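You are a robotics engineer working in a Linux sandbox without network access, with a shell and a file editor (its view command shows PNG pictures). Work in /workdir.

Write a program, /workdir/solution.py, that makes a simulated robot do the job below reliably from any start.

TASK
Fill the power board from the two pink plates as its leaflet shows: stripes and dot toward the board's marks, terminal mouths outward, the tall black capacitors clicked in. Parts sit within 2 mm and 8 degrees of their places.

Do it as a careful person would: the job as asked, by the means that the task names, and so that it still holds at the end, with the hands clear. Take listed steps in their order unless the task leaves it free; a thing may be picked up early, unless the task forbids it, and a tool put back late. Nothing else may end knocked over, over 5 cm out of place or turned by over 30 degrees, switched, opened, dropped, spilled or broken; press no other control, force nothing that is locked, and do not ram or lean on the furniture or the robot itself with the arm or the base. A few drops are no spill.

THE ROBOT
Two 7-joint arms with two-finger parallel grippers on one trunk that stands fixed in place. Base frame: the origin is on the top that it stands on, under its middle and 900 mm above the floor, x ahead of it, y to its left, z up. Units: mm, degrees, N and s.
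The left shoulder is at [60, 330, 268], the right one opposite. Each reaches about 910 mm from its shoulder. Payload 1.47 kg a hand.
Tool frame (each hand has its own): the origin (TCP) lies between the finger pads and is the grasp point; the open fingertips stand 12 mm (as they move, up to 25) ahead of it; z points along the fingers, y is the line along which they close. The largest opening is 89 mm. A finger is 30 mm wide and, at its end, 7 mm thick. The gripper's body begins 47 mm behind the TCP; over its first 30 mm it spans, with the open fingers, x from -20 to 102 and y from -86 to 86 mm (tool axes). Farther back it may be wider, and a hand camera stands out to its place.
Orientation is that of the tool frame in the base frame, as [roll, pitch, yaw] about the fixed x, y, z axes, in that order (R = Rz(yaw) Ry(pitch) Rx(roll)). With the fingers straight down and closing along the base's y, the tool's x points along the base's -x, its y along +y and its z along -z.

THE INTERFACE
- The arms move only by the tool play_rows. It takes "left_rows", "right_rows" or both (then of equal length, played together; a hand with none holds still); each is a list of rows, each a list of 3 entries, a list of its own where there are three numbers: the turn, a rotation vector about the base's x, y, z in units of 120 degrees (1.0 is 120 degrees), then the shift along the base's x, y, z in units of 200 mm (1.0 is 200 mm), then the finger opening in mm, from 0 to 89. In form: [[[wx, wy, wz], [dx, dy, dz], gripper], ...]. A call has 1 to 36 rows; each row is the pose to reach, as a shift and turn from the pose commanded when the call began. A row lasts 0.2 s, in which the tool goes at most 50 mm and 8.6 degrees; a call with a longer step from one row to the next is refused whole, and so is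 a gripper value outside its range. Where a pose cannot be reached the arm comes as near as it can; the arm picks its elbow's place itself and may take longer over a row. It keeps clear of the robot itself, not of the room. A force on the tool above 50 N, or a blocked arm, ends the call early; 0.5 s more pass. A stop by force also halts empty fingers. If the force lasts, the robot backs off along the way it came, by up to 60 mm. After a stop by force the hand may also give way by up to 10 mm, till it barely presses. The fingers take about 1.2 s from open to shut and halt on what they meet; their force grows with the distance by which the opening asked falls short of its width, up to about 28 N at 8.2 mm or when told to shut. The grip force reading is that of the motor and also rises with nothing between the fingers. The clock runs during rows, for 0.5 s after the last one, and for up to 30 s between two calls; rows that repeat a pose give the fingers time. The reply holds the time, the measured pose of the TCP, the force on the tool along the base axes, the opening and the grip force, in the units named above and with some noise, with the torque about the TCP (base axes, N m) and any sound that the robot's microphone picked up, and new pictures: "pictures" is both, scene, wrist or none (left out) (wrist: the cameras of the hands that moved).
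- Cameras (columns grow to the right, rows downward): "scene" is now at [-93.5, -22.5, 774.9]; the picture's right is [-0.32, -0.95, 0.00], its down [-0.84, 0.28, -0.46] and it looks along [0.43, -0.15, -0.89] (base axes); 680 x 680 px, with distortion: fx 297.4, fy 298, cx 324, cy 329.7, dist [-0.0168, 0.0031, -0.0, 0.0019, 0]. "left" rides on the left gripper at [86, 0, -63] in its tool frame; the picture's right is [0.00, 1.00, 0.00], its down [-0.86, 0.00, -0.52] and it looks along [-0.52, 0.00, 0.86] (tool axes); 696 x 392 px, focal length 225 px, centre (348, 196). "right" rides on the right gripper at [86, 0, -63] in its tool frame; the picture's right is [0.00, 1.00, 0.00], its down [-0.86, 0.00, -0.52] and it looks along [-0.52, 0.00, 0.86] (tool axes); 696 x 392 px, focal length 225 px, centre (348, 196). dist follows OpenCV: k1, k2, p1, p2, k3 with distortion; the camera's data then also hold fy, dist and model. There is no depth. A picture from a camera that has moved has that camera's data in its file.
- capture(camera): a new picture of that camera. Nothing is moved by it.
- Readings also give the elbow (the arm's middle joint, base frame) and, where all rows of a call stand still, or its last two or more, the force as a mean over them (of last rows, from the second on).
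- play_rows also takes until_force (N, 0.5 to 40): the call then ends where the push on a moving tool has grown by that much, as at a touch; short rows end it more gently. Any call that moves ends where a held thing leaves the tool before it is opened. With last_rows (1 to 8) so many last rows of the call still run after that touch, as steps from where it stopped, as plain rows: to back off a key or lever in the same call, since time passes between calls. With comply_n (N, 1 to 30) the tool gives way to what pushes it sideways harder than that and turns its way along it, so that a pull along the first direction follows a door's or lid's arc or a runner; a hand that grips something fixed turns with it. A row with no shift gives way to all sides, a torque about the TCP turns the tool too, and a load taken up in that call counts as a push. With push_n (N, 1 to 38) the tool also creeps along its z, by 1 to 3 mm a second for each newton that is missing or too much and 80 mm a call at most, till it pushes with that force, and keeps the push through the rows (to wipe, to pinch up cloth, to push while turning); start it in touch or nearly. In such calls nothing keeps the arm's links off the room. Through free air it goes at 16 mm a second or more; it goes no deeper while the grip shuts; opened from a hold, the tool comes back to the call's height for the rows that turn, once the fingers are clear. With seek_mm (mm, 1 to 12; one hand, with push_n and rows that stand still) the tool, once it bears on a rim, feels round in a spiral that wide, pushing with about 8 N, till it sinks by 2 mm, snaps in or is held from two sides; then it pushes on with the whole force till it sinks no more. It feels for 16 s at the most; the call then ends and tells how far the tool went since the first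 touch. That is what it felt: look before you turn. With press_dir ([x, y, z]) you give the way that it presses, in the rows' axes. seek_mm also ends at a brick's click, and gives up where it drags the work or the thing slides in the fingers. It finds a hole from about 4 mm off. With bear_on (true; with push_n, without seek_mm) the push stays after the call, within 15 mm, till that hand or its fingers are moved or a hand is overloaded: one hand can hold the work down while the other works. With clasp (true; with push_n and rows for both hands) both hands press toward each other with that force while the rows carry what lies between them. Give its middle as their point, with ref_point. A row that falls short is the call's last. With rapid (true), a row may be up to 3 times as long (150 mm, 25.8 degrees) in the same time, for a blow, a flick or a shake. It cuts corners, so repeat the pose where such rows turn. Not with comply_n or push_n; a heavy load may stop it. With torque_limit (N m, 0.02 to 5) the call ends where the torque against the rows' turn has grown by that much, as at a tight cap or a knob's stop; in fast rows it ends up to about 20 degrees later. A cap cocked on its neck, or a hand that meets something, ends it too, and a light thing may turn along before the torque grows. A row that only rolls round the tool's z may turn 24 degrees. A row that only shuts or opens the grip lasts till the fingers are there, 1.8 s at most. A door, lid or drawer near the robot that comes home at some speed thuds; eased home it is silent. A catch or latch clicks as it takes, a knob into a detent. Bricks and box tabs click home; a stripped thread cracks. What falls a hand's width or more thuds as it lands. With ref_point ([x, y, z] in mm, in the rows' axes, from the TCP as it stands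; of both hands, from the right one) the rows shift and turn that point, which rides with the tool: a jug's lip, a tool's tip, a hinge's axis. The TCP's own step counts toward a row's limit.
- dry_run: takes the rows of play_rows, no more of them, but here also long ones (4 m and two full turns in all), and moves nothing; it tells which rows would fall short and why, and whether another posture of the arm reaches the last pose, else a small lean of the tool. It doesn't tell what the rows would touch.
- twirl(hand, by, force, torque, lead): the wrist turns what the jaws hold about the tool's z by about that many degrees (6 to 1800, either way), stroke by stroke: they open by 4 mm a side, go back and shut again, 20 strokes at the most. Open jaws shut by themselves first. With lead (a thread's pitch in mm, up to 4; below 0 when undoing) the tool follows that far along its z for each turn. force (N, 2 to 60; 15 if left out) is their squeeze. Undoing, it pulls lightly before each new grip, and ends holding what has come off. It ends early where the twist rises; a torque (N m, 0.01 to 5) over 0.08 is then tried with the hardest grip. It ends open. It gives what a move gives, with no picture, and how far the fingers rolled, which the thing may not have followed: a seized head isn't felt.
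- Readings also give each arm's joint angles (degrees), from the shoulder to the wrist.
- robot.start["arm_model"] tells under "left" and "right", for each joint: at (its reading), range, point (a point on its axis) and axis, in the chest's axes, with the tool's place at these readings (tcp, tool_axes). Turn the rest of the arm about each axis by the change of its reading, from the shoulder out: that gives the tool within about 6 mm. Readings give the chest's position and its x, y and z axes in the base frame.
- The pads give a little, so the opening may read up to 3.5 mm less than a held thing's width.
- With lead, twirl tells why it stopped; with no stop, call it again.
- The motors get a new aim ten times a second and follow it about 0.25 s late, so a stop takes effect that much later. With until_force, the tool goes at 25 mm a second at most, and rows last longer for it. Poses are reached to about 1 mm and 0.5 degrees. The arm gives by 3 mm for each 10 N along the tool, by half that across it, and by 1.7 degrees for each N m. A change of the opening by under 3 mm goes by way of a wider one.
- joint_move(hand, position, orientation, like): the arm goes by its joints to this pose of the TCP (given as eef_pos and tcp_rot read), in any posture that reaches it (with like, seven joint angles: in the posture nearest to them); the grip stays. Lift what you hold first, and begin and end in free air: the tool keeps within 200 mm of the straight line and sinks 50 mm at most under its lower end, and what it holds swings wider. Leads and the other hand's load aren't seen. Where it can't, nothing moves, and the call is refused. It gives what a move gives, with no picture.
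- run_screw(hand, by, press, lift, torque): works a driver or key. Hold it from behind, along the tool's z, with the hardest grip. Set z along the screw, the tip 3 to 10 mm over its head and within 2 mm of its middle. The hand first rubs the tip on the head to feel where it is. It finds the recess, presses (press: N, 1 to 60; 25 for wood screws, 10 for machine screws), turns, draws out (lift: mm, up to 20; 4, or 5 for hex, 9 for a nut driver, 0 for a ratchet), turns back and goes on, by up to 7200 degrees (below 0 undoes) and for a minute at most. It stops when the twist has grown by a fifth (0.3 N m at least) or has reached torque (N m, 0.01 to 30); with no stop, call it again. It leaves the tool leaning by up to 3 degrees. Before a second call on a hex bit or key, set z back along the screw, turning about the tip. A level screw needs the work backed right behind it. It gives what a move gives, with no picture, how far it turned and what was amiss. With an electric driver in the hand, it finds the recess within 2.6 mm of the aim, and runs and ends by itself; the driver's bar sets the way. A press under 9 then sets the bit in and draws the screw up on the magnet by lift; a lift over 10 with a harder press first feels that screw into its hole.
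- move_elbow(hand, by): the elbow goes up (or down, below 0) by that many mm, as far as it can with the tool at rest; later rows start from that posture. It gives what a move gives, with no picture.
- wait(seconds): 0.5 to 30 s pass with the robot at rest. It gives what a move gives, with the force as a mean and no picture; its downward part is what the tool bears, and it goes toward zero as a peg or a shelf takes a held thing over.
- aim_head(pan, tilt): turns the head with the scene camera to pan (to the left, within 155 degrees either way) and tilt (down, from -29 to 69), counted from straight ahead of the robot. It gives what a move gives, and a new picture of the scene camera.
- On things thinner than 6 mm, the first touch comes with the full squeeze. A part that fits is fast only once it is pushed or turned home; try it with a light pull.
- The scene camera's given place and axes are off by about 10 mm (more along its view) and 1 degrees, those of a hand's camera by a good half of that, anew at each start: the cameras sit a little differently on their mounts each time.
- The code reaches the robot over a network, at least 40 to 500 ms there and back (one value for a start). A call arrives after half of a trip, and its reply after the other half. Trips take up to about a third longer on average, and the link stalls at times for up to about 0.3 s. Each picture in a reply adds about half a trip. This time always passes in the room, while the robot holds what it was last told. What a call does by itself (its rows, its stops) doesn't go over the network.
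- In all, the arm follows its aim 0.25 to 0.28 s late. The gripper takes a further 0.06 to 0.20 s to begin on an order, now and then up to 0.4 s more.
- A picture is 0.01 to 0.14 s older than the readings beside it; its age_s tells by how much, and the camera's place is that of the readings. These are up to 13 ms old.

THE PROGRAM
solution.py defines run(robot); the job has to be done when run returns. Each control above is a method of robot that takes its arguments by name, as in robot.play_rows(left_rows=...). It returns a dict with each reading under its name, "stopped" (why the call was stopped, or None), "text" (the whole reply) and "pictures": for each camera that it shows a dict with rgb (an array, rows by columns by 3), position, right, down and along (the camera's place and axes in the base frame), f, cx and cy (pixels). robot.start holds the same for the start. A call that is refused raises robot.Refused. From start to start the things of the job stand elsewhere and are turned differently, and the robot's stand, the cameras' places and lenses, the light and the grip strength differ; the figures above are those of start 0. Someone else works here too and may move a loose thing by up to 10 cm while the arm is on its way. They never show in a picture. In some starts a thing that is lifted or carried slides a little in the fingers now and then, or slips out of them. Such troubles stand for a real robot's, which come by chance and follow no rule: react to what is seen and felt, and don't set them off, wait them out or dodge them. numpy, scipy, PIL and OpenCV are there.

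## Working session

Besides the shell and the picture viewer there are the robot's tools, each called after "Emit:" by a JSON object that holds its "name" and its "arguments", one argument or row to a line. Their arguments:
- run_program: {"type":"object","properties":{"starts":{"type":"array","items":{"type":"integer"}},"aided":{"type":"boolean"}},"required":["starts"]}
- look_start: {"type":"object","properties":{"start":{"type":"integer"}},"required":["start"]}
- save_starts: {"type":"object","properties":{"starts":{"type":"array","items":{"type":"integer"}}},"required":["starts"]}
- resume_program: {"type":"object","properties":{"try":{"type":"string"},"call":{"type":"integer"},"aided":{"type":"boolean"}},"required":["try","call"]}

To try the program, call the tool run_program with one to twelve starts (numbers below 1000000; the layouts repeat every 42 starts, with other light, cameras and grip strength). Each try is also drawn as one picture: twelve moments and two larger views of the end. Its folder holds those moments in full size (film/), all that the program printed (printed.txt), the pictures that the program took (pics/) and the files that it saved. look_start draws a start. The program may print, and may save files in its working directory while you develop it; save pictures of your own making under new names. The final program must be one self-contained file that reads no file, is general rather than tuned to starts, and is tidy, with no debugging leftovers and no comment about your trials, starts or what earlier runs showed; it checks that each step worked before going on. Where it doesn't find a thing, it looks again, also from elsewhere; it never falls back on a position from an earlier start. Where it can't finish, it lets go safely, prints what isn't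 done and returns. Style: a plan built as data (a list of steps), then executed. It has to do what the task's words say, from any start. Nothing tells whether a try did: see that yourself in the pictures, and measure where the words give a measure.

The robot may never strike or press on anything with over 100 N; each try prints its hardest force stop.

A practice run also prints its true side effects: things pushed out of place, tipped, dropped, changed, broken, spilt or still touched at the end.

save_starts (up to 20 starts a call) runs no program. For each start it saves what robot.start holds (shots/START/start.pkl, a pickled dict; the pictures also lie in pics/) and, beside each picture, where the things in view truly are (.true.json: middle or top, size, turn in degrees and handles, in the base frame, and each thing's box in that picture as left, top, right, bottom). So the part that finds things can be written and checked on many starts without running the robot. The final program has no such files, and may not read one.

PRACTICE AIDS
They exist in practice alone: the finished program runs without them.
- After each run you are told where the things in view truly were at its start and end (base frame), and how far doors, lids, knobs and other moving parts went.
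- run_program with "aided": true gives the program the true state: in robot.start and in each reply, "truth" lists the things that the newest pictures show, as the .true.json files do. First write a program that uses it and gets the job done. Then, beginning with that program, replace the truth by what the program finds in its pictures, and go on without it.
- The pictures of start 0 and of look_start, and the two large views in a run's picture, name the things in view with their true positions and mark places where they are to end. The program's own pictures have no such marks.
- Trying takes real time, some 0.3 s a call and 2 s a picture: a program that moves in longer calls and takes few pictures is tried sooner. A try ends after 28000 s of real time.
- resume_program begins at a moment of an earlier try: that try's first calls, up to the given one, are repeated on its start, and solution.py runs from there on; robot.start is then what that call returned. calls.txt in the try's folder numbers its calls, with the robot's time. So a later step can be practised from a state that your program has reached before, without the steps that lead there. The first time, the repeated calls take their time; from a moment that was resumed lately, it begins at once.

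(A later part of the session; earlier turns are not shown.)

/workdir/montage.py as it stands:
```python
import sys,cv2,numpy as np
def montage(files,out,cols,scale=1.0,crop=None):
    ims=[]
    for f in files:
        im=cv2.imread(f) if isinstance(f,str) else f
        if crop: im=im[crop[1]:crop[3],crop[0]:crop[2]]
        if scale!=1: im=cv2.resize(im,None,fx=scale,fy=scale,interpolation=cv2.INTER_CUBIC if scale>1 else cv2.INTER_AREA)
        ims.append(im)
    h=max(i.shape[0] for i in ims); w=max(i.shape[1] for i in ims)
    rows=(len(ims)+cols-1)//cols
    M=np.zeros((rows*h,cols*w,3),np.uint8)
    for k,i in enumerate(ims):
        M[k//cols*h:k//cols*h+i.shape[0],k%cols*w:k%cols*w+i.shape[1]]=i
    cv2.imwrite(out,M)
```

View /workdir/v/a.png

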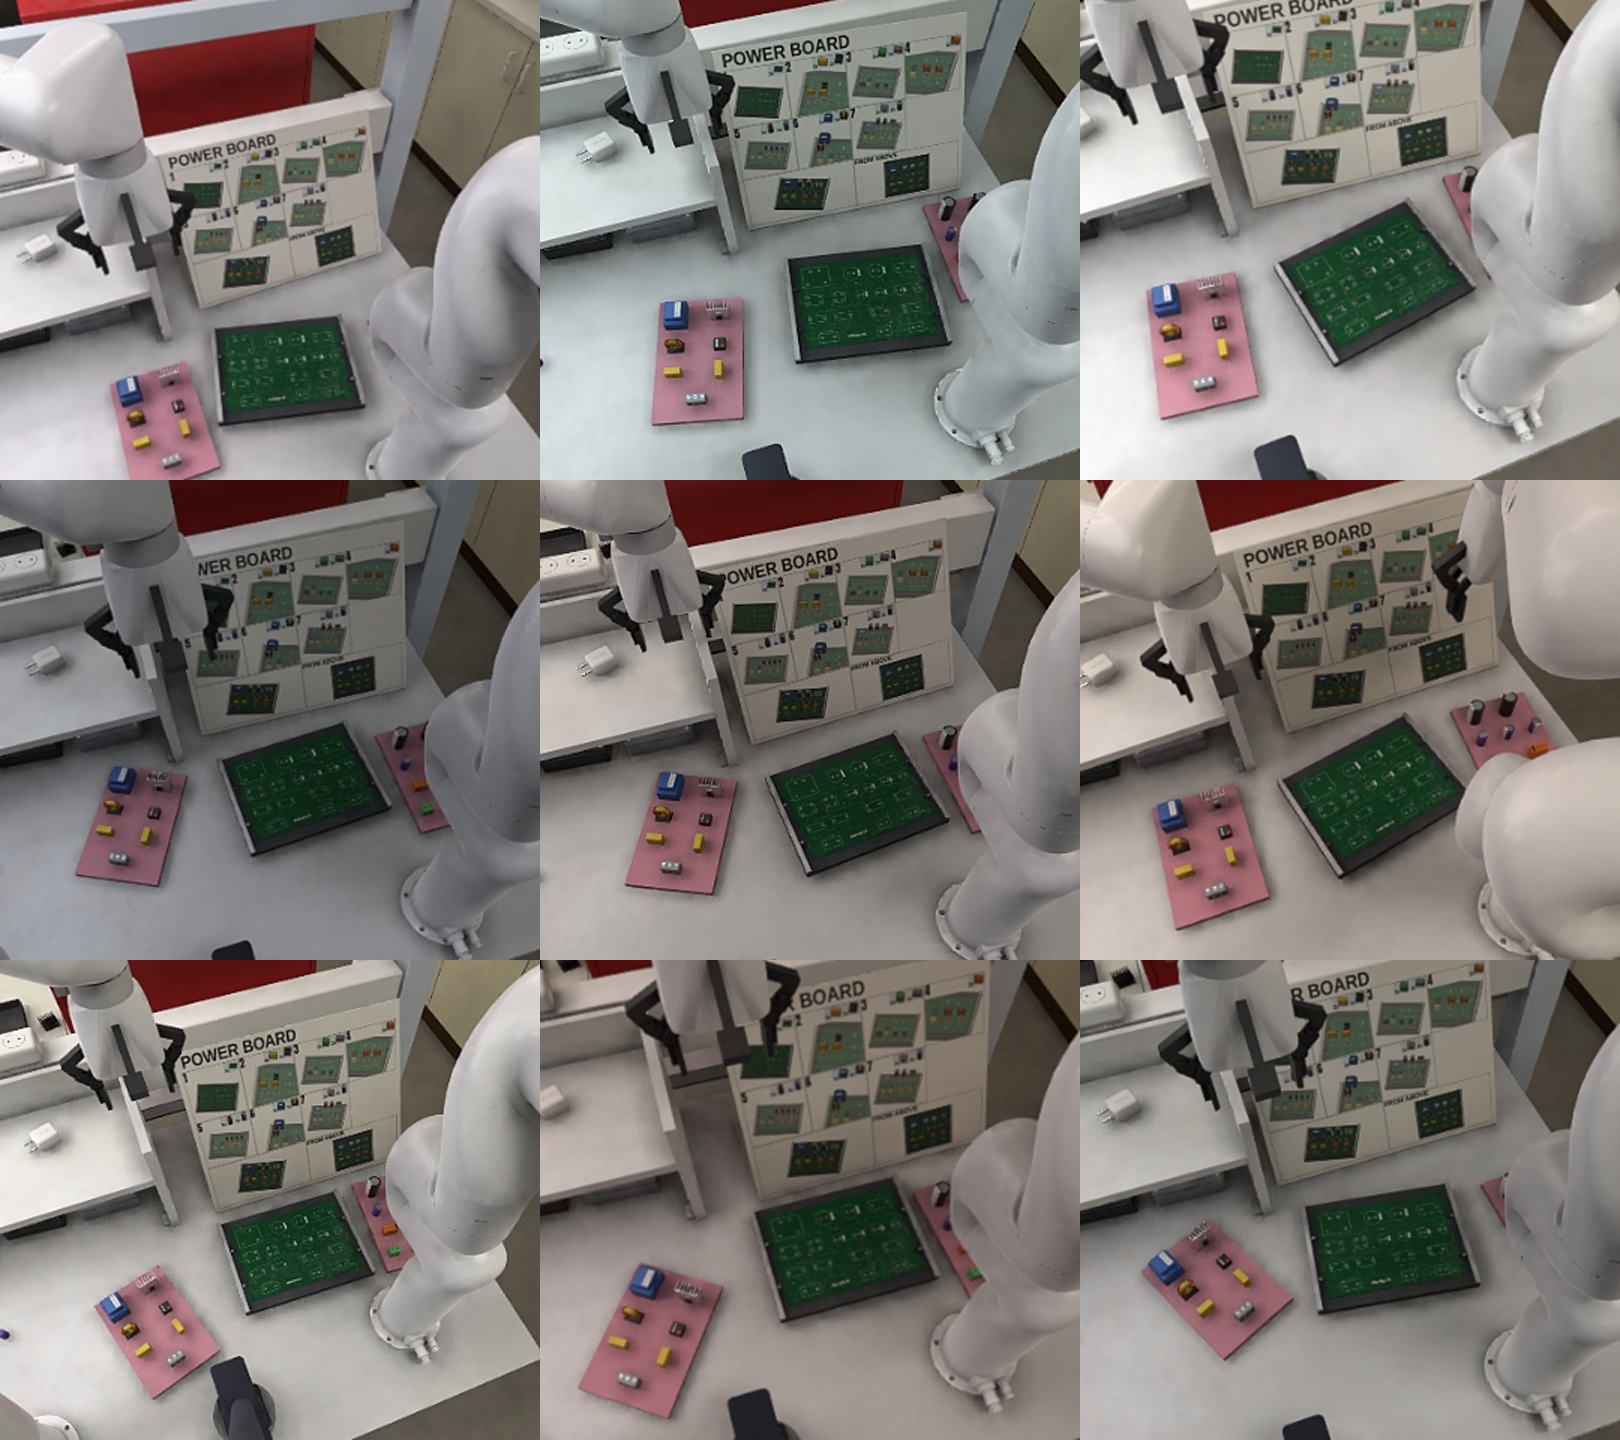

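```bash
cd /workdir; cat > geo.py <<'E'
import numpy as np,cv2,json,pickle
def load(path):
    c=json.load(open(path[:-4]+'.json'))
    c={k:(np.array(v,float) if isinstance(v,list) else v) for k,v in c.items()}
    c['rgb']=cv2.imread(path)[:,:,::-1].copy()
    return c
def ray(c,u,v):
    K=np.array([[c['f'],0,c['cx']],[0,c.get('fy',c['f']),c['cy']],[0,0,1]])
    x,y=cv2.undistortPoints(np.array([[[u,v]]],float),K,np.array(c.get('dist',[0,0,0,0,0]),float))[0,0]
    d=x*c['right']+y*c['down']+c['along']
    return d/np.linalg.norm(d)
def onz(c,u,v,z=0):
    d=ray(c,u,v); return c['position']+d*(z-c['position'][2])/d[2]
def tri(obs):
    A=np.zeros((3,3));b=np.zeros(3)
    for c,u,v in obs:
        d=ray(c,u,v);P=np.eye(3)-np.outer(d,d);A+=P;b+=P@c['position']
    return np.linalg.solve(A,b)
E
python3 -c "
from geo import *
from montage import *
s=load('shots/0/pics/000_scene.png');l=load('shots/0/pics/000_left.png');r=load('shots/0/pics/000_right.png')
print(onz(s,286,281),onz(s,407,245),onz(l,332,129),onz(l,37,152))
print('shelf side foot',onz(s,268,287),onz(l,375,128))
print('shelf top corner',tri([(s,254,229),(l,412,243)]))
print('table corner',onz(s,512,386),onz(r,456,37),onz(r,397,330))
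print('mast',onz(s,296,440))
for k in (2,4,9,14,16,30,32):
    s=load(f'shots/{k}/pics/000_scene.png'); print(s['position'],s['f'],s['cx'],s['cy'],s['dist'], load(f'shots/{k}/pics/000_left.png')['f'],load(f'shots/{k}/pics/000_right.png')['f'])
print(json.load(open('shots/4/pics/000_scene.true.json'))['things'][-1])
montage(['shots/4/pics/000_scene.png'],'v/a.png',1,2)
"
```

```text
[486.66513084 -89.54300178   0.        ] [ 500.37719234 -522.67155885    0.        ] [451.00950821 -90.44034538   0.        ] [ 484.41186022 -513.84908605    0.        ]
shelf side foot [482.49896366 -29.38499301   0.        ] [449.55907898 -32.20873055   0.        ]
shelf top corner [445.5745112  -38.80513256 252.11808985]
table corner [-3.84429123e+01 -5.71870627e+02 -1.13686838e-13] [ -46.6876858  -572.36174069    0.        ] [ 736.4866681  -569.08127336    0.        ]
mast [15.42827222 13.91727293  0.        ]
[-83.2 -31.2 787.6] 328.8 324.0 329.7 [-0.0168  0.0031 -0.      0.0019  0.    ] 224.6 224.6
[-92.7 -22.5 775.6] 340.9 324.0 329.7 [-0.0168  0.0031 -0.      0.0019  0.    ] 224.6 224.6
[-96.4 -26.1 773.6] 374.7 324.0 329.7 [-0.0168  0.0031 -0.      0.0019  0.    ] 224.6 224.6
[-90.  -22.  777.7] 328.5 324.0 329.7 [-0.0168  0.0031 -0.      0.0019  0.    ] 224.6 224.6
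[-87.7 -22.4 779.9] 346.6 324.0 329.7 [-0.0168  0.0031 -0.      0.0019  0.    ] 224.6 224.6
[-91.9 -29.6 778.5] 363.7 324.0 329.7 [-0.0168  0.0031 -0.      0.0019  0.    ] 224.6 224.6
[-96.8 -23.7 772.6] 292.9 324.0 329.7 [-0.0168  0.0031 -0.      0.0019  0.    ] 224.6 224.6
{'name': 'snap-in capacitor', 'centre': [410.0, -435.0, 28.0], 'size': [25.0, 25.0, 46.0], 'yaw': 85.0, 'tilt': 0, 'foot_top_z': [6.0, 51.0], 'box': [405, 251, 417, 268]}
```

View /workdir/v/a.png

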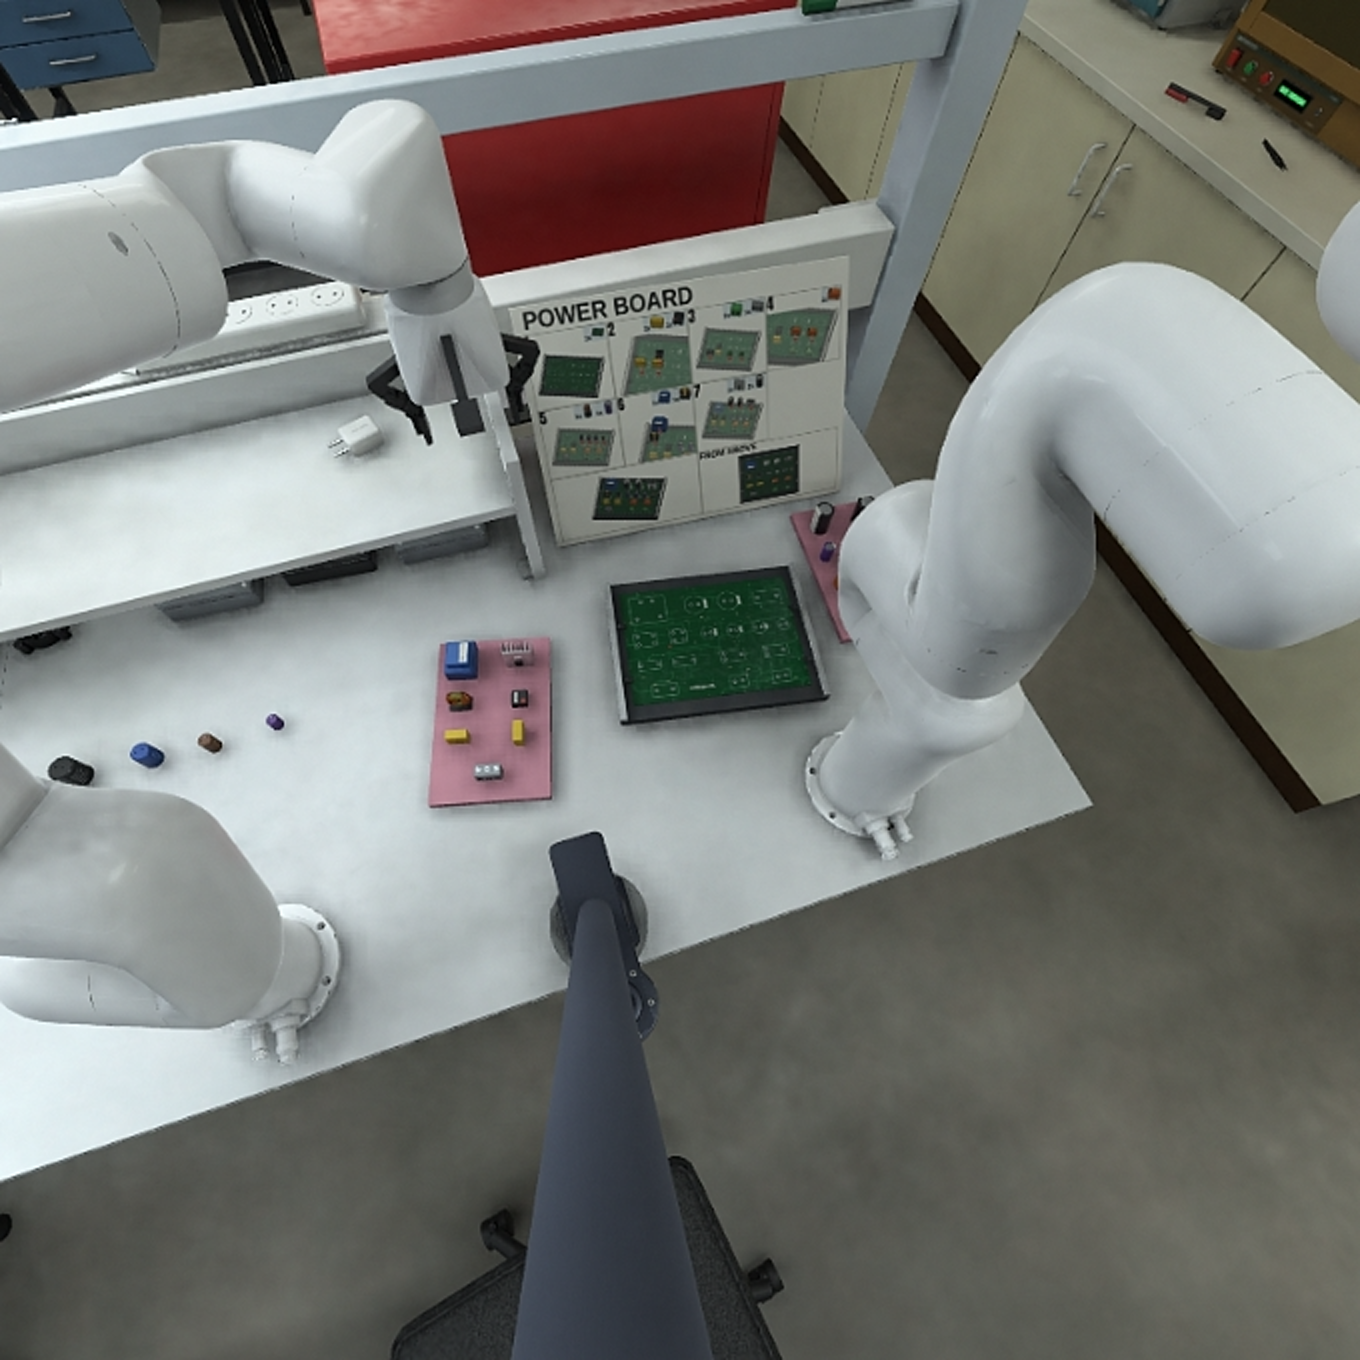

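```bash
cd /workdir; python3 -c "
from geo import *
s=load('shots/4/pics/000_scene.png')
print(onz(s,279,272.5),onz(s,420.5,245))
for z in (200,250,280,300,320): print(z,onz(s,255,154,z),onz(s,424,128.5,z))
"
cat > lib0.py <<'E'
import numpy as np, json, pickle
from scipy.spatial.transform import Rotation as Rot
CAM_P=np.array([86.,0,-63]); CAM_ALONG=np.array([-0.518,0,0.8555])
def down(yaw,pitch=0):
    return (Rot.from_euler('z',yaw,degrees=True)*Rot.from_euler('y',-pitch,degrees=True)).as_matrix()@np.diag([-1.,1,-1])
class Arm:
    def __init__(s,robot,name):
        s.r=robot;s.n=name;s.sync(robot.start);s.g=robot.start[name+'_grip_width'];s.g=min(s.g,89)
    def sync(s,rep):
        s.p=np.array(rep[s.n+'_eef_pos'],float);s.R=Rot.from_euler('xyz',rep[s.n+'_tcp_rot'],degrees=True).as_matrix()
    def rows(s,p,R,g,step=40,astep=8,hold=0):
        d=np.array(p,float)-s.p;w=Rot.from_matrix(R@s.R.T).as_rotvec(degrees=True)
        n=max(1,int(np.ceil(max(np.linalg.norm(d)/step,np.linalg.norm(w)/astep))))
        fr=[(i+1)/n for i in range(n)]+[1]*hold
        return [[(w*f/120).tolist(),(d*f/200).tolist(),float(g)] for f in fr]
    def go(s,p=None,R=None,g=None,step=40,hold=0,**kw):
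        p=s.p if p is None else np.array(p,float);R=s.R if R is None else R;g=s.g if g is None else g
        rep=s.r.play_rows(**{s.n+'_rows':s.rows(p,R,g,step,hold=hold)},**kw)
        s.p,s.R,s.g=p,R,g
        if rep['stopped']: print('STOP',rep['stopped']);s.sync(rep)
        print(s.n,np.round(p,1),'->',rep[s.n+'_eef_pos'],rep[s.n+'_tcp_rot'],rep[s.n+'_joint angles'],rep[s.n+'_wrist_force'],rep[s.n+'_grip_width'],rep['time'])
        return rep
    def look(s,target,dist,R,**kw):
        p=np.array(target,float)-R@CAM_ALONG*dist-R@CAM_P
        return s.go(p,R,hold=2,pictures='wrist',**kw)
E
cat lib0.py > solution.py; cat >> solution.py <<'E'
def run(robot):
    L=Arm(robot,'left');Rr=Arm(robot,'right')
    L.go([380,-60,300]); 
    L.go([330,-200,260])
    rep=L.look([300,-216,15],220,down(0,-20)); print(rep['text']); print(rep.keys())
    pickle.dump(rep['truth'],open('truth.pkl','wb'))
    L.look([300,-216,15],150,down(0,-20))
    L.go([330,-200,260],down(0,0))
    L.look([540,-300,150],300,down(0,30))
    L.go([330,-100,260],down(0,0))
    L.look([215,60,15],200,down(0,-20))
    L.look([215,60,15],170,down(0,0))
    L.go([300,100,260],down(0,0))
    Rr.go([250,-600,330],down(0))
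    Rr.look([320,-480,15],200,down(0,-20))
    Rr.look([320,-480,15],170,down(0,0))
    Rr.go([330,-480,260],down(0,0))
    print(robot.aim_head(pan=-20,tilt=60)['text'])
E
```

```text
[ 5.06812917e+02 -8.85122349e+01  1.13686838e-13] [ 471.73109391 -511.55450007    0.        ]
200 [ 746.97407472 -110.40072568  200.        ] [ 705.65384807 -581.5898769   200.        ]
250 [ 674.03504808 -102.76515187  250.        ] [ 636.30413924 -533.02404326  250.        ]
280 [630.27163209 -98.18380758 280.        ] [ 594.69431394 -503.88454308  280.        ]
300 [601.09602143 -95.12957806 300.        ] [ 566.95443041 -484.45820962  300.        ]
320 [571.92041077 -92.07534854 320.        ] [ 539.21454688 -465.03187616  320.        ]
```

Emit:
{"name": "run_program", "arguments": {
  "starts": [0],
  "aided": true
}}

```text
start 0: the program ran to its end; ended at 27 s after 15 calls; force stops 0; side effects: none; picture: runs/005_start0/film.png
truly, at the start (base frame, mm): solder pallet middle [307.0, -216.0, 12.0], turned -102.0 degrees; potted transformer middle [266.0, 110.0, 25.0], turned 20.0 degrees; finned regulator middle [289.0, 42.0, 27.0], turned -70.0 degrees; ring choke middle [215.0, 92.0, 24.0], turned -70.0 degrees; bridge rectifier middle [240.0, 24.0, 14.0], turned 20.0 degrees; film capacitor middle [172.0, 76.0, 18.0], turned -70.0 degrees; film capacitor middle [197.0, 8.0, 18.0], turned 20.0 degrees; mains terminal middle [142.0, 25.0, 18.0], turned -70.0 degrees; filter capacitor middle [318.0, -422.0, 21.0], turned -85.0 degrees; filter capacitor middle [322.0, -470.0, 21.0], turned 95.0 degrees; filter capacitor middle [326.0, -518.0, 21.0], turned -175.0 degrees; upright fuse holder middle [232.0, -525.0, 21.0], turned 5.0 degrees; output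 relay middle [271.0, -436.0, 19.0], turned 95.0 degrees; output relay middle [277.0, -505.0, 19.0], turned -85.0 degrees; output terminal middle [225.0, -429.0, 18.0], turned -85.0 degrees; output terminal middle [228.0, -477.0, 18.0], turned 95.0 degrees
truly, at the end (base frame, mm): solder pallet middle [307.0, -216.0, 12.0], turned -102.0 degrees; potted transformer middle [266.0, 110.0, 25.0], turned 20.0 degrees; finned regulator middle [289.0, 42.0, 27.0], turned -70.0 degrees; ring choke middle [215.0, 92.0, 24.0], turned -70.0 degrees; bridge rectifier middle [240.0, 24.0, 14.0], turned 20.0 degrees; film capacitor middle [172.0, 76.0, 18.0], turned -70.0 degrees; film capacitor middle [197.0, 8.0, 18.0], turned 20.0 degrees; mains terminal middle [142.0, 25.0, 18.0], turned -70.0 degrees; filter capacitor middle [318.0, -422.0, 21.0], turned -85.0 degrees; filter capacitor middle [322.0, -470.0, 21.0], turned 95.0 degrees; filter capacitor middle [326.0, -518.0, 21.0], turned -175.0 degrees; upright fuse holder middle [232.0, -525.0, 21.0], turned 5.0 degrees; output relay middle [271.0, -436.0, 19.0], turned 95.0 degrees; output relay middle [277.0, -505.0, 19.0], turned -85.0 degrees; output terminal middle [225.0, -429.0, 18.0], turned -85.0 degrees; output terminal middle [228.0, -477.0, 18.0], turned 95.0 degrees
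ght_finger_force', 'right_joint angles', 'right_elbow', "left joints allow a turn about the tool's z of", 'chest position', 'chest axes', 'head pan, tilt', 'truth', 'pictures'])
left [ 330.1 -216.    73.5] -> [330.0, -213.6, 74.3] [-179.9, -20.0, 179.8] [46.4, 45.9, 16.2, 77.6, 5.9, 68.3, -123.9] [-0.1, -0.3, 0.4] 88.8 5.8
left [ 330. -200.  260.] -> [330.1, -201.4, 260.1] [-180.0, 0.1, -180.0] [52.0, 25.1, 14.8, 79.2, -6.5, 76.5, -113.1] [-0.2, -0.5, 0.4] 88.8 7.6
left [ 383.1 -300.   283. ] -> [384.5, -301.2, 283.6] [-179.9, 29.8, -179.9] [69.6, 43.4, 3.9, 52.0, -31.8, 76.8, -102.4] [-0.3, -0.2, -0.1] 88.8 9.4
left [ 330. -100.  260.] -> [329.9, -102.3, 260.5] [-179.9, -0.1, -180.0] [47.6, 6.6, 10.9, 103.8, -1.2, 69.6, -121.1] [-0.3, -0.1, 0.7] 88.8 11.5
left [235.4  60.  122.6] -> [234.8, 59.7, 122.2] [-179.9, -19.9, 179.8] [42.2, -8.9, 5.8, 144.4, 18.1, 59.4, -143.7] [0.1, 0.8, 0.7] 88.8 13.7
left [212.9  60.   97.4] -> [212.3, 60.0, 96.8] [-179.9, 0.1, 180.0] [48.0, -18.4, 13.6, 159.4, 6.8, 38.6, -124.5] [1.0, 0.2, -0.7] 88.8 15.3
left [300. 100. 260.] -> [299.6, 100.1, 258.5] [-179.7, 0.1, 179.9] [41.7, -28.4, 1.7, 138.6, 1.0, 69.6, -137.2] [0.3, -0.7, -0.1] 88.8 17.0
right [ 250. -600.  330.] -> [247.5, -598.8, 331.1] [-180.0, 0.0, -180.0] [-68.4, -30.0, 10.0, 127.4, 5.1, 82.2, 119.6] [0.4, -0.4, 0.0] 89.0 19.5
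right [ 340.4 -480.   122.6] -> [338.6, -480.6, 122.6] [179.9, -19.9, 179.9] [-64.2, -7.6, 40.5, 140.5, -3.6, 63.5, 157.4] [-0.3, 0.0, -0.2] 89.0 21.9
right [ 317.9 -480.    97.4] -> [316.9, -479.8, 97.2] [-180.0, 0.0, 180.0] [-57.3, -23.4, 29.6, 161.1, 17.4, 40.8, 136.9] [1.2, 0.1, -1.1] 89.0 24.3
right [ 330. -480.  260.] -> [330.1, -482.1, 260.4] [-179.9, 0.1, 180.0] [-58.3, -36.5, 23.4, 141.1, 14.2, 73.4, 136.8] [0.4, 0.0, 0.3] 89.0 26.0
time: 27.1
left_eef_pos: [299.8, 100.0, 258.4]
left_tcp_rot: [-179.9, 0.1, 180.0]
left_wrist_force: [0.3, 0.4, 0.4]
left_moment: [-0.02, -0.03, -0.02]
left_grip_width: 88.8
left_finger_force: 0.0
left_joint angles: [41.7, -28.3, 1.7, 138.5, 0.9, 69.6, -137.1]
left_elbow: [-10.4, 387.4, 549.4]
right_eef_pos: [330.2, -482.0, 260.1]
right_tcp_rot: [-180.0, 0.0, 180.0]
right_wrist_force: [-0.1, -0.4, 0.0]
right_moment: [-0.01, 0.0, 0.01]
right_grip_width: 89.0
right_finger_force: 0.0
right_joint angles: [-58.3, -36.3, 23.4, 141.1, 14.2, 73.5, 136.8]
right_elbow: [7.6, -204.0, 534.7]
chest position: [0.0, 0.1, 268.0]
chest axes: [[1.0, 0.0, 0.0], [0.0, 1.0, 0.0], [0.0, 0.0, 1.0]]
head pan, tilt: [-19.9, 59.9]
```

```bash
cd /workdir; ls -R runs/005_start0; cat runs/005_start0/calls.txt; head -c 2500 runs/005_start0/printed.txt; python3 -c "
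from montage import *
import glob
f=sorted(glob.glob('runs/005_start0/pics/*[tf]t.png'));print(f)
f=[x for x in f if '000_' not in x]
montage(f[:3],'v/a.png',1,1.8)
montage(f[3:],'v/b.png',2,1.4)
"
```

```text
runs/005_start0:
calls.txt
film
film.png
pics
printed.txt
solution.py
truth.pkl

runs/005_start0/film:
00_0s.png
01_6s.png
02_6s.png
03_12s.png
04_12s.png
05_17s.png
06_17s.png
07_24s.png
08_24s.png
09_27s.png
10_27s.png
11_27s.png

runs/005_start0/pics:
000_left.json
000_left.png
000_right.json
000_right.png
000_scene.json
000_scene.png
003_left.json
003_left.png
004_left.json
004_left.png
007_left.json
007_left.png
010_left.json
010_left.png
011_left.json
011_left.png
015_right.json
015_right.png
016_right.json
016_right.png
019_scene.json
019_scene.png
1 1.4 s play_rows
2 2.8 s play_rows
3 4.4 s play_rows
4 5.8 s play_rows
5 7.6 s play_rows
6 9.4 s play_rows
7 11.5 s play_rows
8 13.7 s play_rows
9 15.3 s play_rows
10 17.0 s play_rows
11 19.5 s play_rows
12 21.9 s play_rows
13 24.3 s play_rows
14 26.0 s play_rows
15 27.1 s aim_head
left [380. -60. 300.] -> [378.7, -60.5, 301.3] [-179.9, 0.1, -180.0] [42.1, 4.8, 9.1, 99.2, -0.8, 75.9, -128.6] [0.7, 0.0, 0.5] 88.8 1.4
left [ 330. -200.  260.] -> [330.2, -199.8, 261.5] [179.9, 0.0, -179.9] [51.9, 24.7, 14.6, 79.5, -6.3, 76.7, -113.1] [0.1, -0.5, 1.1] 88.8 2.8
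left [ 316.6 -216.   142.2] -> [315.4, -215.0, 141.1] [-179.9, -20.0, 179.8] [47.2, 39.9, 16.6, 76.4, 7.1, 74.9, -121.7] [0.5, -1.0, 0.5] 88.8 4.4
time: 4.4
left_eef_pos: [315.4, -215.0, 141.1]
left_tcp_rot: [-179.9, -20.0, 179.8]
left_wrist_force: [0.5, -1.0, 0.5]
left_mean force: [-0.07, -0.31, -0.26]
left_moment: [-0.01, 0.0, 0.02]
left_grip_width: 88.8
left_finger_force: 0.1
left_joint angles: [47.2, 39.9, 16.6, 76.4, 7.1, 74.9, -121.7]
left_elbow: [201.0, 154.7, 461.3]
right_eef_pos: [68.5, -730.4, 336.9]
right_tcp_rot: [-180.0, 0.0, -180.0]
right_wrist_force: [-0.2, -0.6, 0.8]
right_mean force: [0.07, 0.04, -0.32]
right_moment: [-0.03, 0.0, -0.03]
right_grip_width: 89.0
right_finger_force: 0.0
right_joint angles: [-79.1, -15.4, -8.3, 114.8, -2.2, 80.4, 93.2]
right_elbow: [47.5, -305.1, 562.2]
left joints allow a turn about the tool's z of: [80.0, -320.0]
chest position: [0.0, 0.1, 268.0]
chest axes: [[1.0, 0.0, 0.0], [0.0, 1.0, 0.0], [0.0, 0.0, 1.0]]
head pan, tilt: [-18.6, 62.9]
dict_keys(['stopped', 'text', 'time', 'left_eef_pos', 'left_tcp_rot', 'left_wrist_force', 'left_mean force', 'left_moment', 'left_grip_width', 'left_finger_force', 'left_joint angles', 'left_elbow', 'right_eef_pos', 'right_tcp_rot', 'right_wrist_force', 'right_mean force', 'right_moment', 'right_grip_width', 'right_finger_force', 'right_joint angles', 'right_elbow', "left joints allow a turn about the tool's z of", 'chest position', 'chest axes', 'head pan, tilt', 'truth', 'pictures'])
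left [ 330.1 -216.    73.5] -> [330.0, -213.6, 74.3] [-179.9, -20.0, 179.8] [46.4, 45.9, 16.2, 77.6, 5.9, 68.3, -123.9] [-0.1, -0.3, 0.4] 88.8 5.8
left [ 330. -200.  260.] -> [330.1, -201.4, 260.1] [-180.0, 0.1, -180.0] [52.0, 25.1, 14.8, 79.2, -6.5, 76.5, -113.1] [-0.2, -0.5, 0.4] 88.8 7.6
left [ 383.1 -300.   283. ] -> [384.5, -301.2, 283.6] [-179.9, 29.8, -179.9] [69.6, 43.4, 3.9, 52.0, -31.8, 76.8, -102.4] [-0.3, -0.2, -0.1] 88.8 9.4
left [ 330. -100.  260.] -> [329.9, -102.3, 260.5] [-179.9, -0.1, -180.0] [47.6, 6.6, 10.9, 103.8, -1.2, 69.6, -121.1] [-0.3, -0.1, 0.7] 88.8 11.5
left [235.4  60.  122.6] -> [234.8, 59.7, 122.2] [-179.9, -19.9, 179.8] [42.2, -8.9, 5.8, 144.4, 18.1, 59.4, -143.7] [0.1, 0.8, 0.7] 88.8 1['runs/005_start0/pics/000_left.png', 'runs/005_start0/pics/003_left.png', 'runs/005_start0/pics/004_left.png', 'runs/005_start0/pics/007_left.png', 'runs/005_start0/pics/010_left.png', 'runs/005_start0/pics/011_left.png']
```

View /workdir/v/a.png

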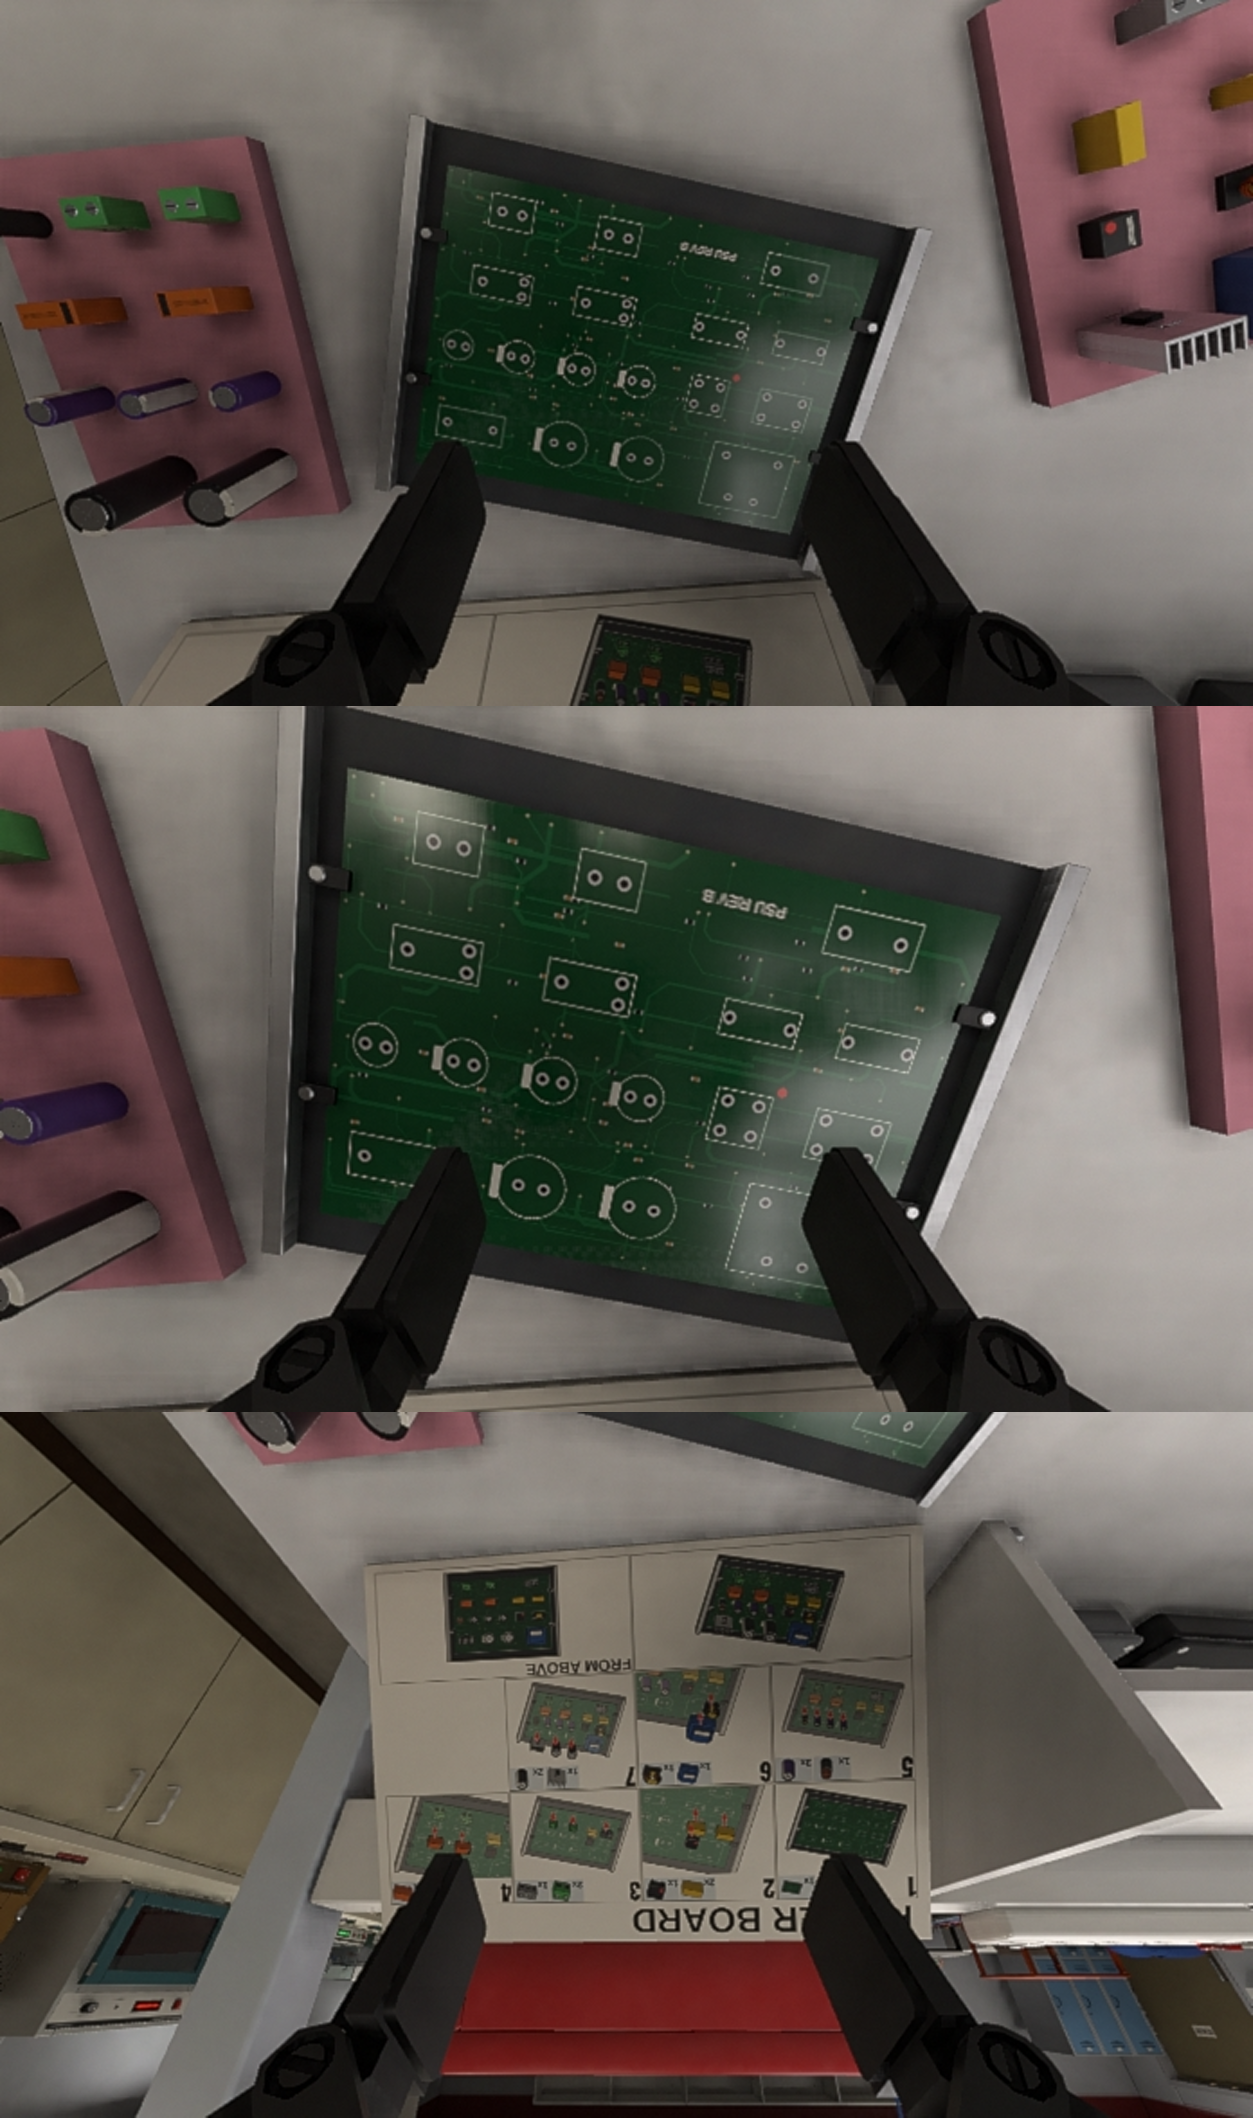

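View /workdir/v/b.png

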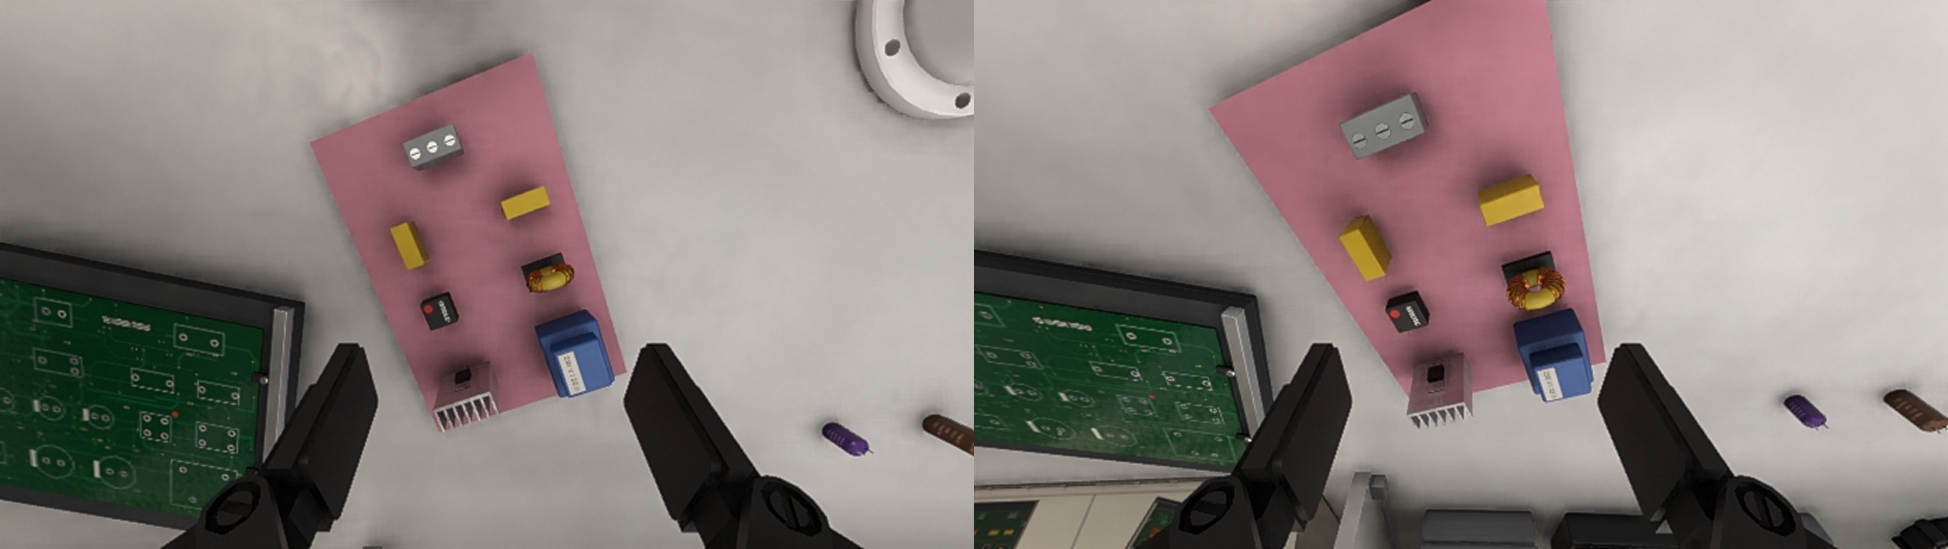

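```bash
cd /workdir; python3 -c "
from geo import *
from montage import *
s=load('shots/0/pics/000_scene.png');l=load('shots/0/pics/000_left.png');r=load('shots/0/pics/000_right.png')
m=load('runs/005_start0/pics/007_left.png'); b=load('runs/005_start0/pics/003_left.png')
def q(x,y): return x/1.8,(y-1411)/1.8
print('BL',tri([(l,332,129),(m,*q(922,1527)),(b,820/1.8,577/1.8)]))
print('BR',tri([(l,37,152),(m,*q(366,1566)),(b,186/1.8,622/1.8)]))
print('TL',onz(m,*q(932,1938),300))
print('mid-left(5/6 line)',tri([(l,325,190),(m,*q(912,1656))]))
print('1/5 line',tri([(l,323,270),(m,*q(915,1778))]))
print('shelf corner',tri([(l,427,243),(m,*q(1221,1808))]), 'shelf foot',tri([(l,367,128),(m,*q(984,1522))]))
montage(['runs/005_start0/pics/015_right.png','runs/005_start0/pics/016_right.png'],'v/b.png',2,2,(150,0,550,392))
"
```

```text
BL [449.21572152 -89.79389487   3.5499807 ]
BR [ 483.14943057 -509.06380453    2.14157645]
TL [ 237.12257429 -330.15402826  300.        ]
mid-left(5/6 line) [496.54382502 -94.46865956  85.35501232]
1/5 line [539.21756238 -91.87491011 162.7452719 ]
shelf corner [448.91253556 -29.16891569 223.58648383] shelf foot [ 4.48805879e+02 -4.28289634e+01  4.39470262e-01]
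```

View /workdir/v/b.png

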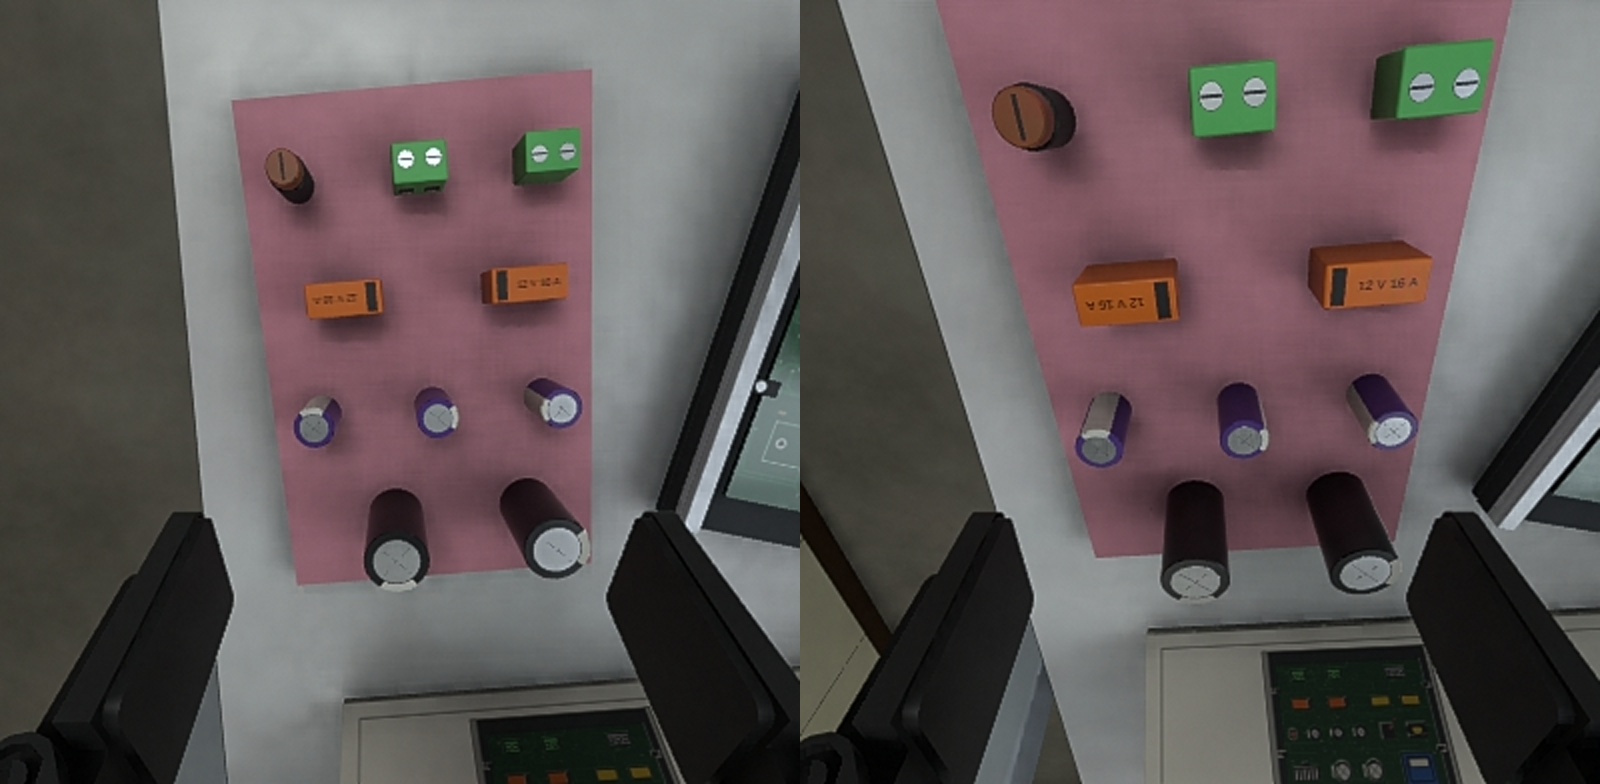

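```bash
cd /workdir; cat lib0.py > solution.py; cat >> solution.py <<'E'
def run(robot):
    L=Arm(robot,'left');A=Arm(robot,'right')
    L.go([380,-60,300]); L.go([300,150,280])
    A.go([250,-600,330],down(0))
    A.go([330,-420,300],down(0))
    BL=np.array([449,-90,3.]);ex=np.array([34,-419,0.]);ex/=np.linalg.norm(ex);nz=np.array([-ex[1],ex[0],0]);up=0.5*nz+np.array([0,0,.866])
    R=down(4.6,29)
    for u,v in ((315,215),(205,215),(130,215),(130,130),(220,130),(300,55),(130,55)):
        A.look(BL+ex*u+up*v,135,R)
    A.go([330,-300,260],down(0))
    A.look([300,-216,15],200,down(-12,-25))
E
```

```text
(no output)
```

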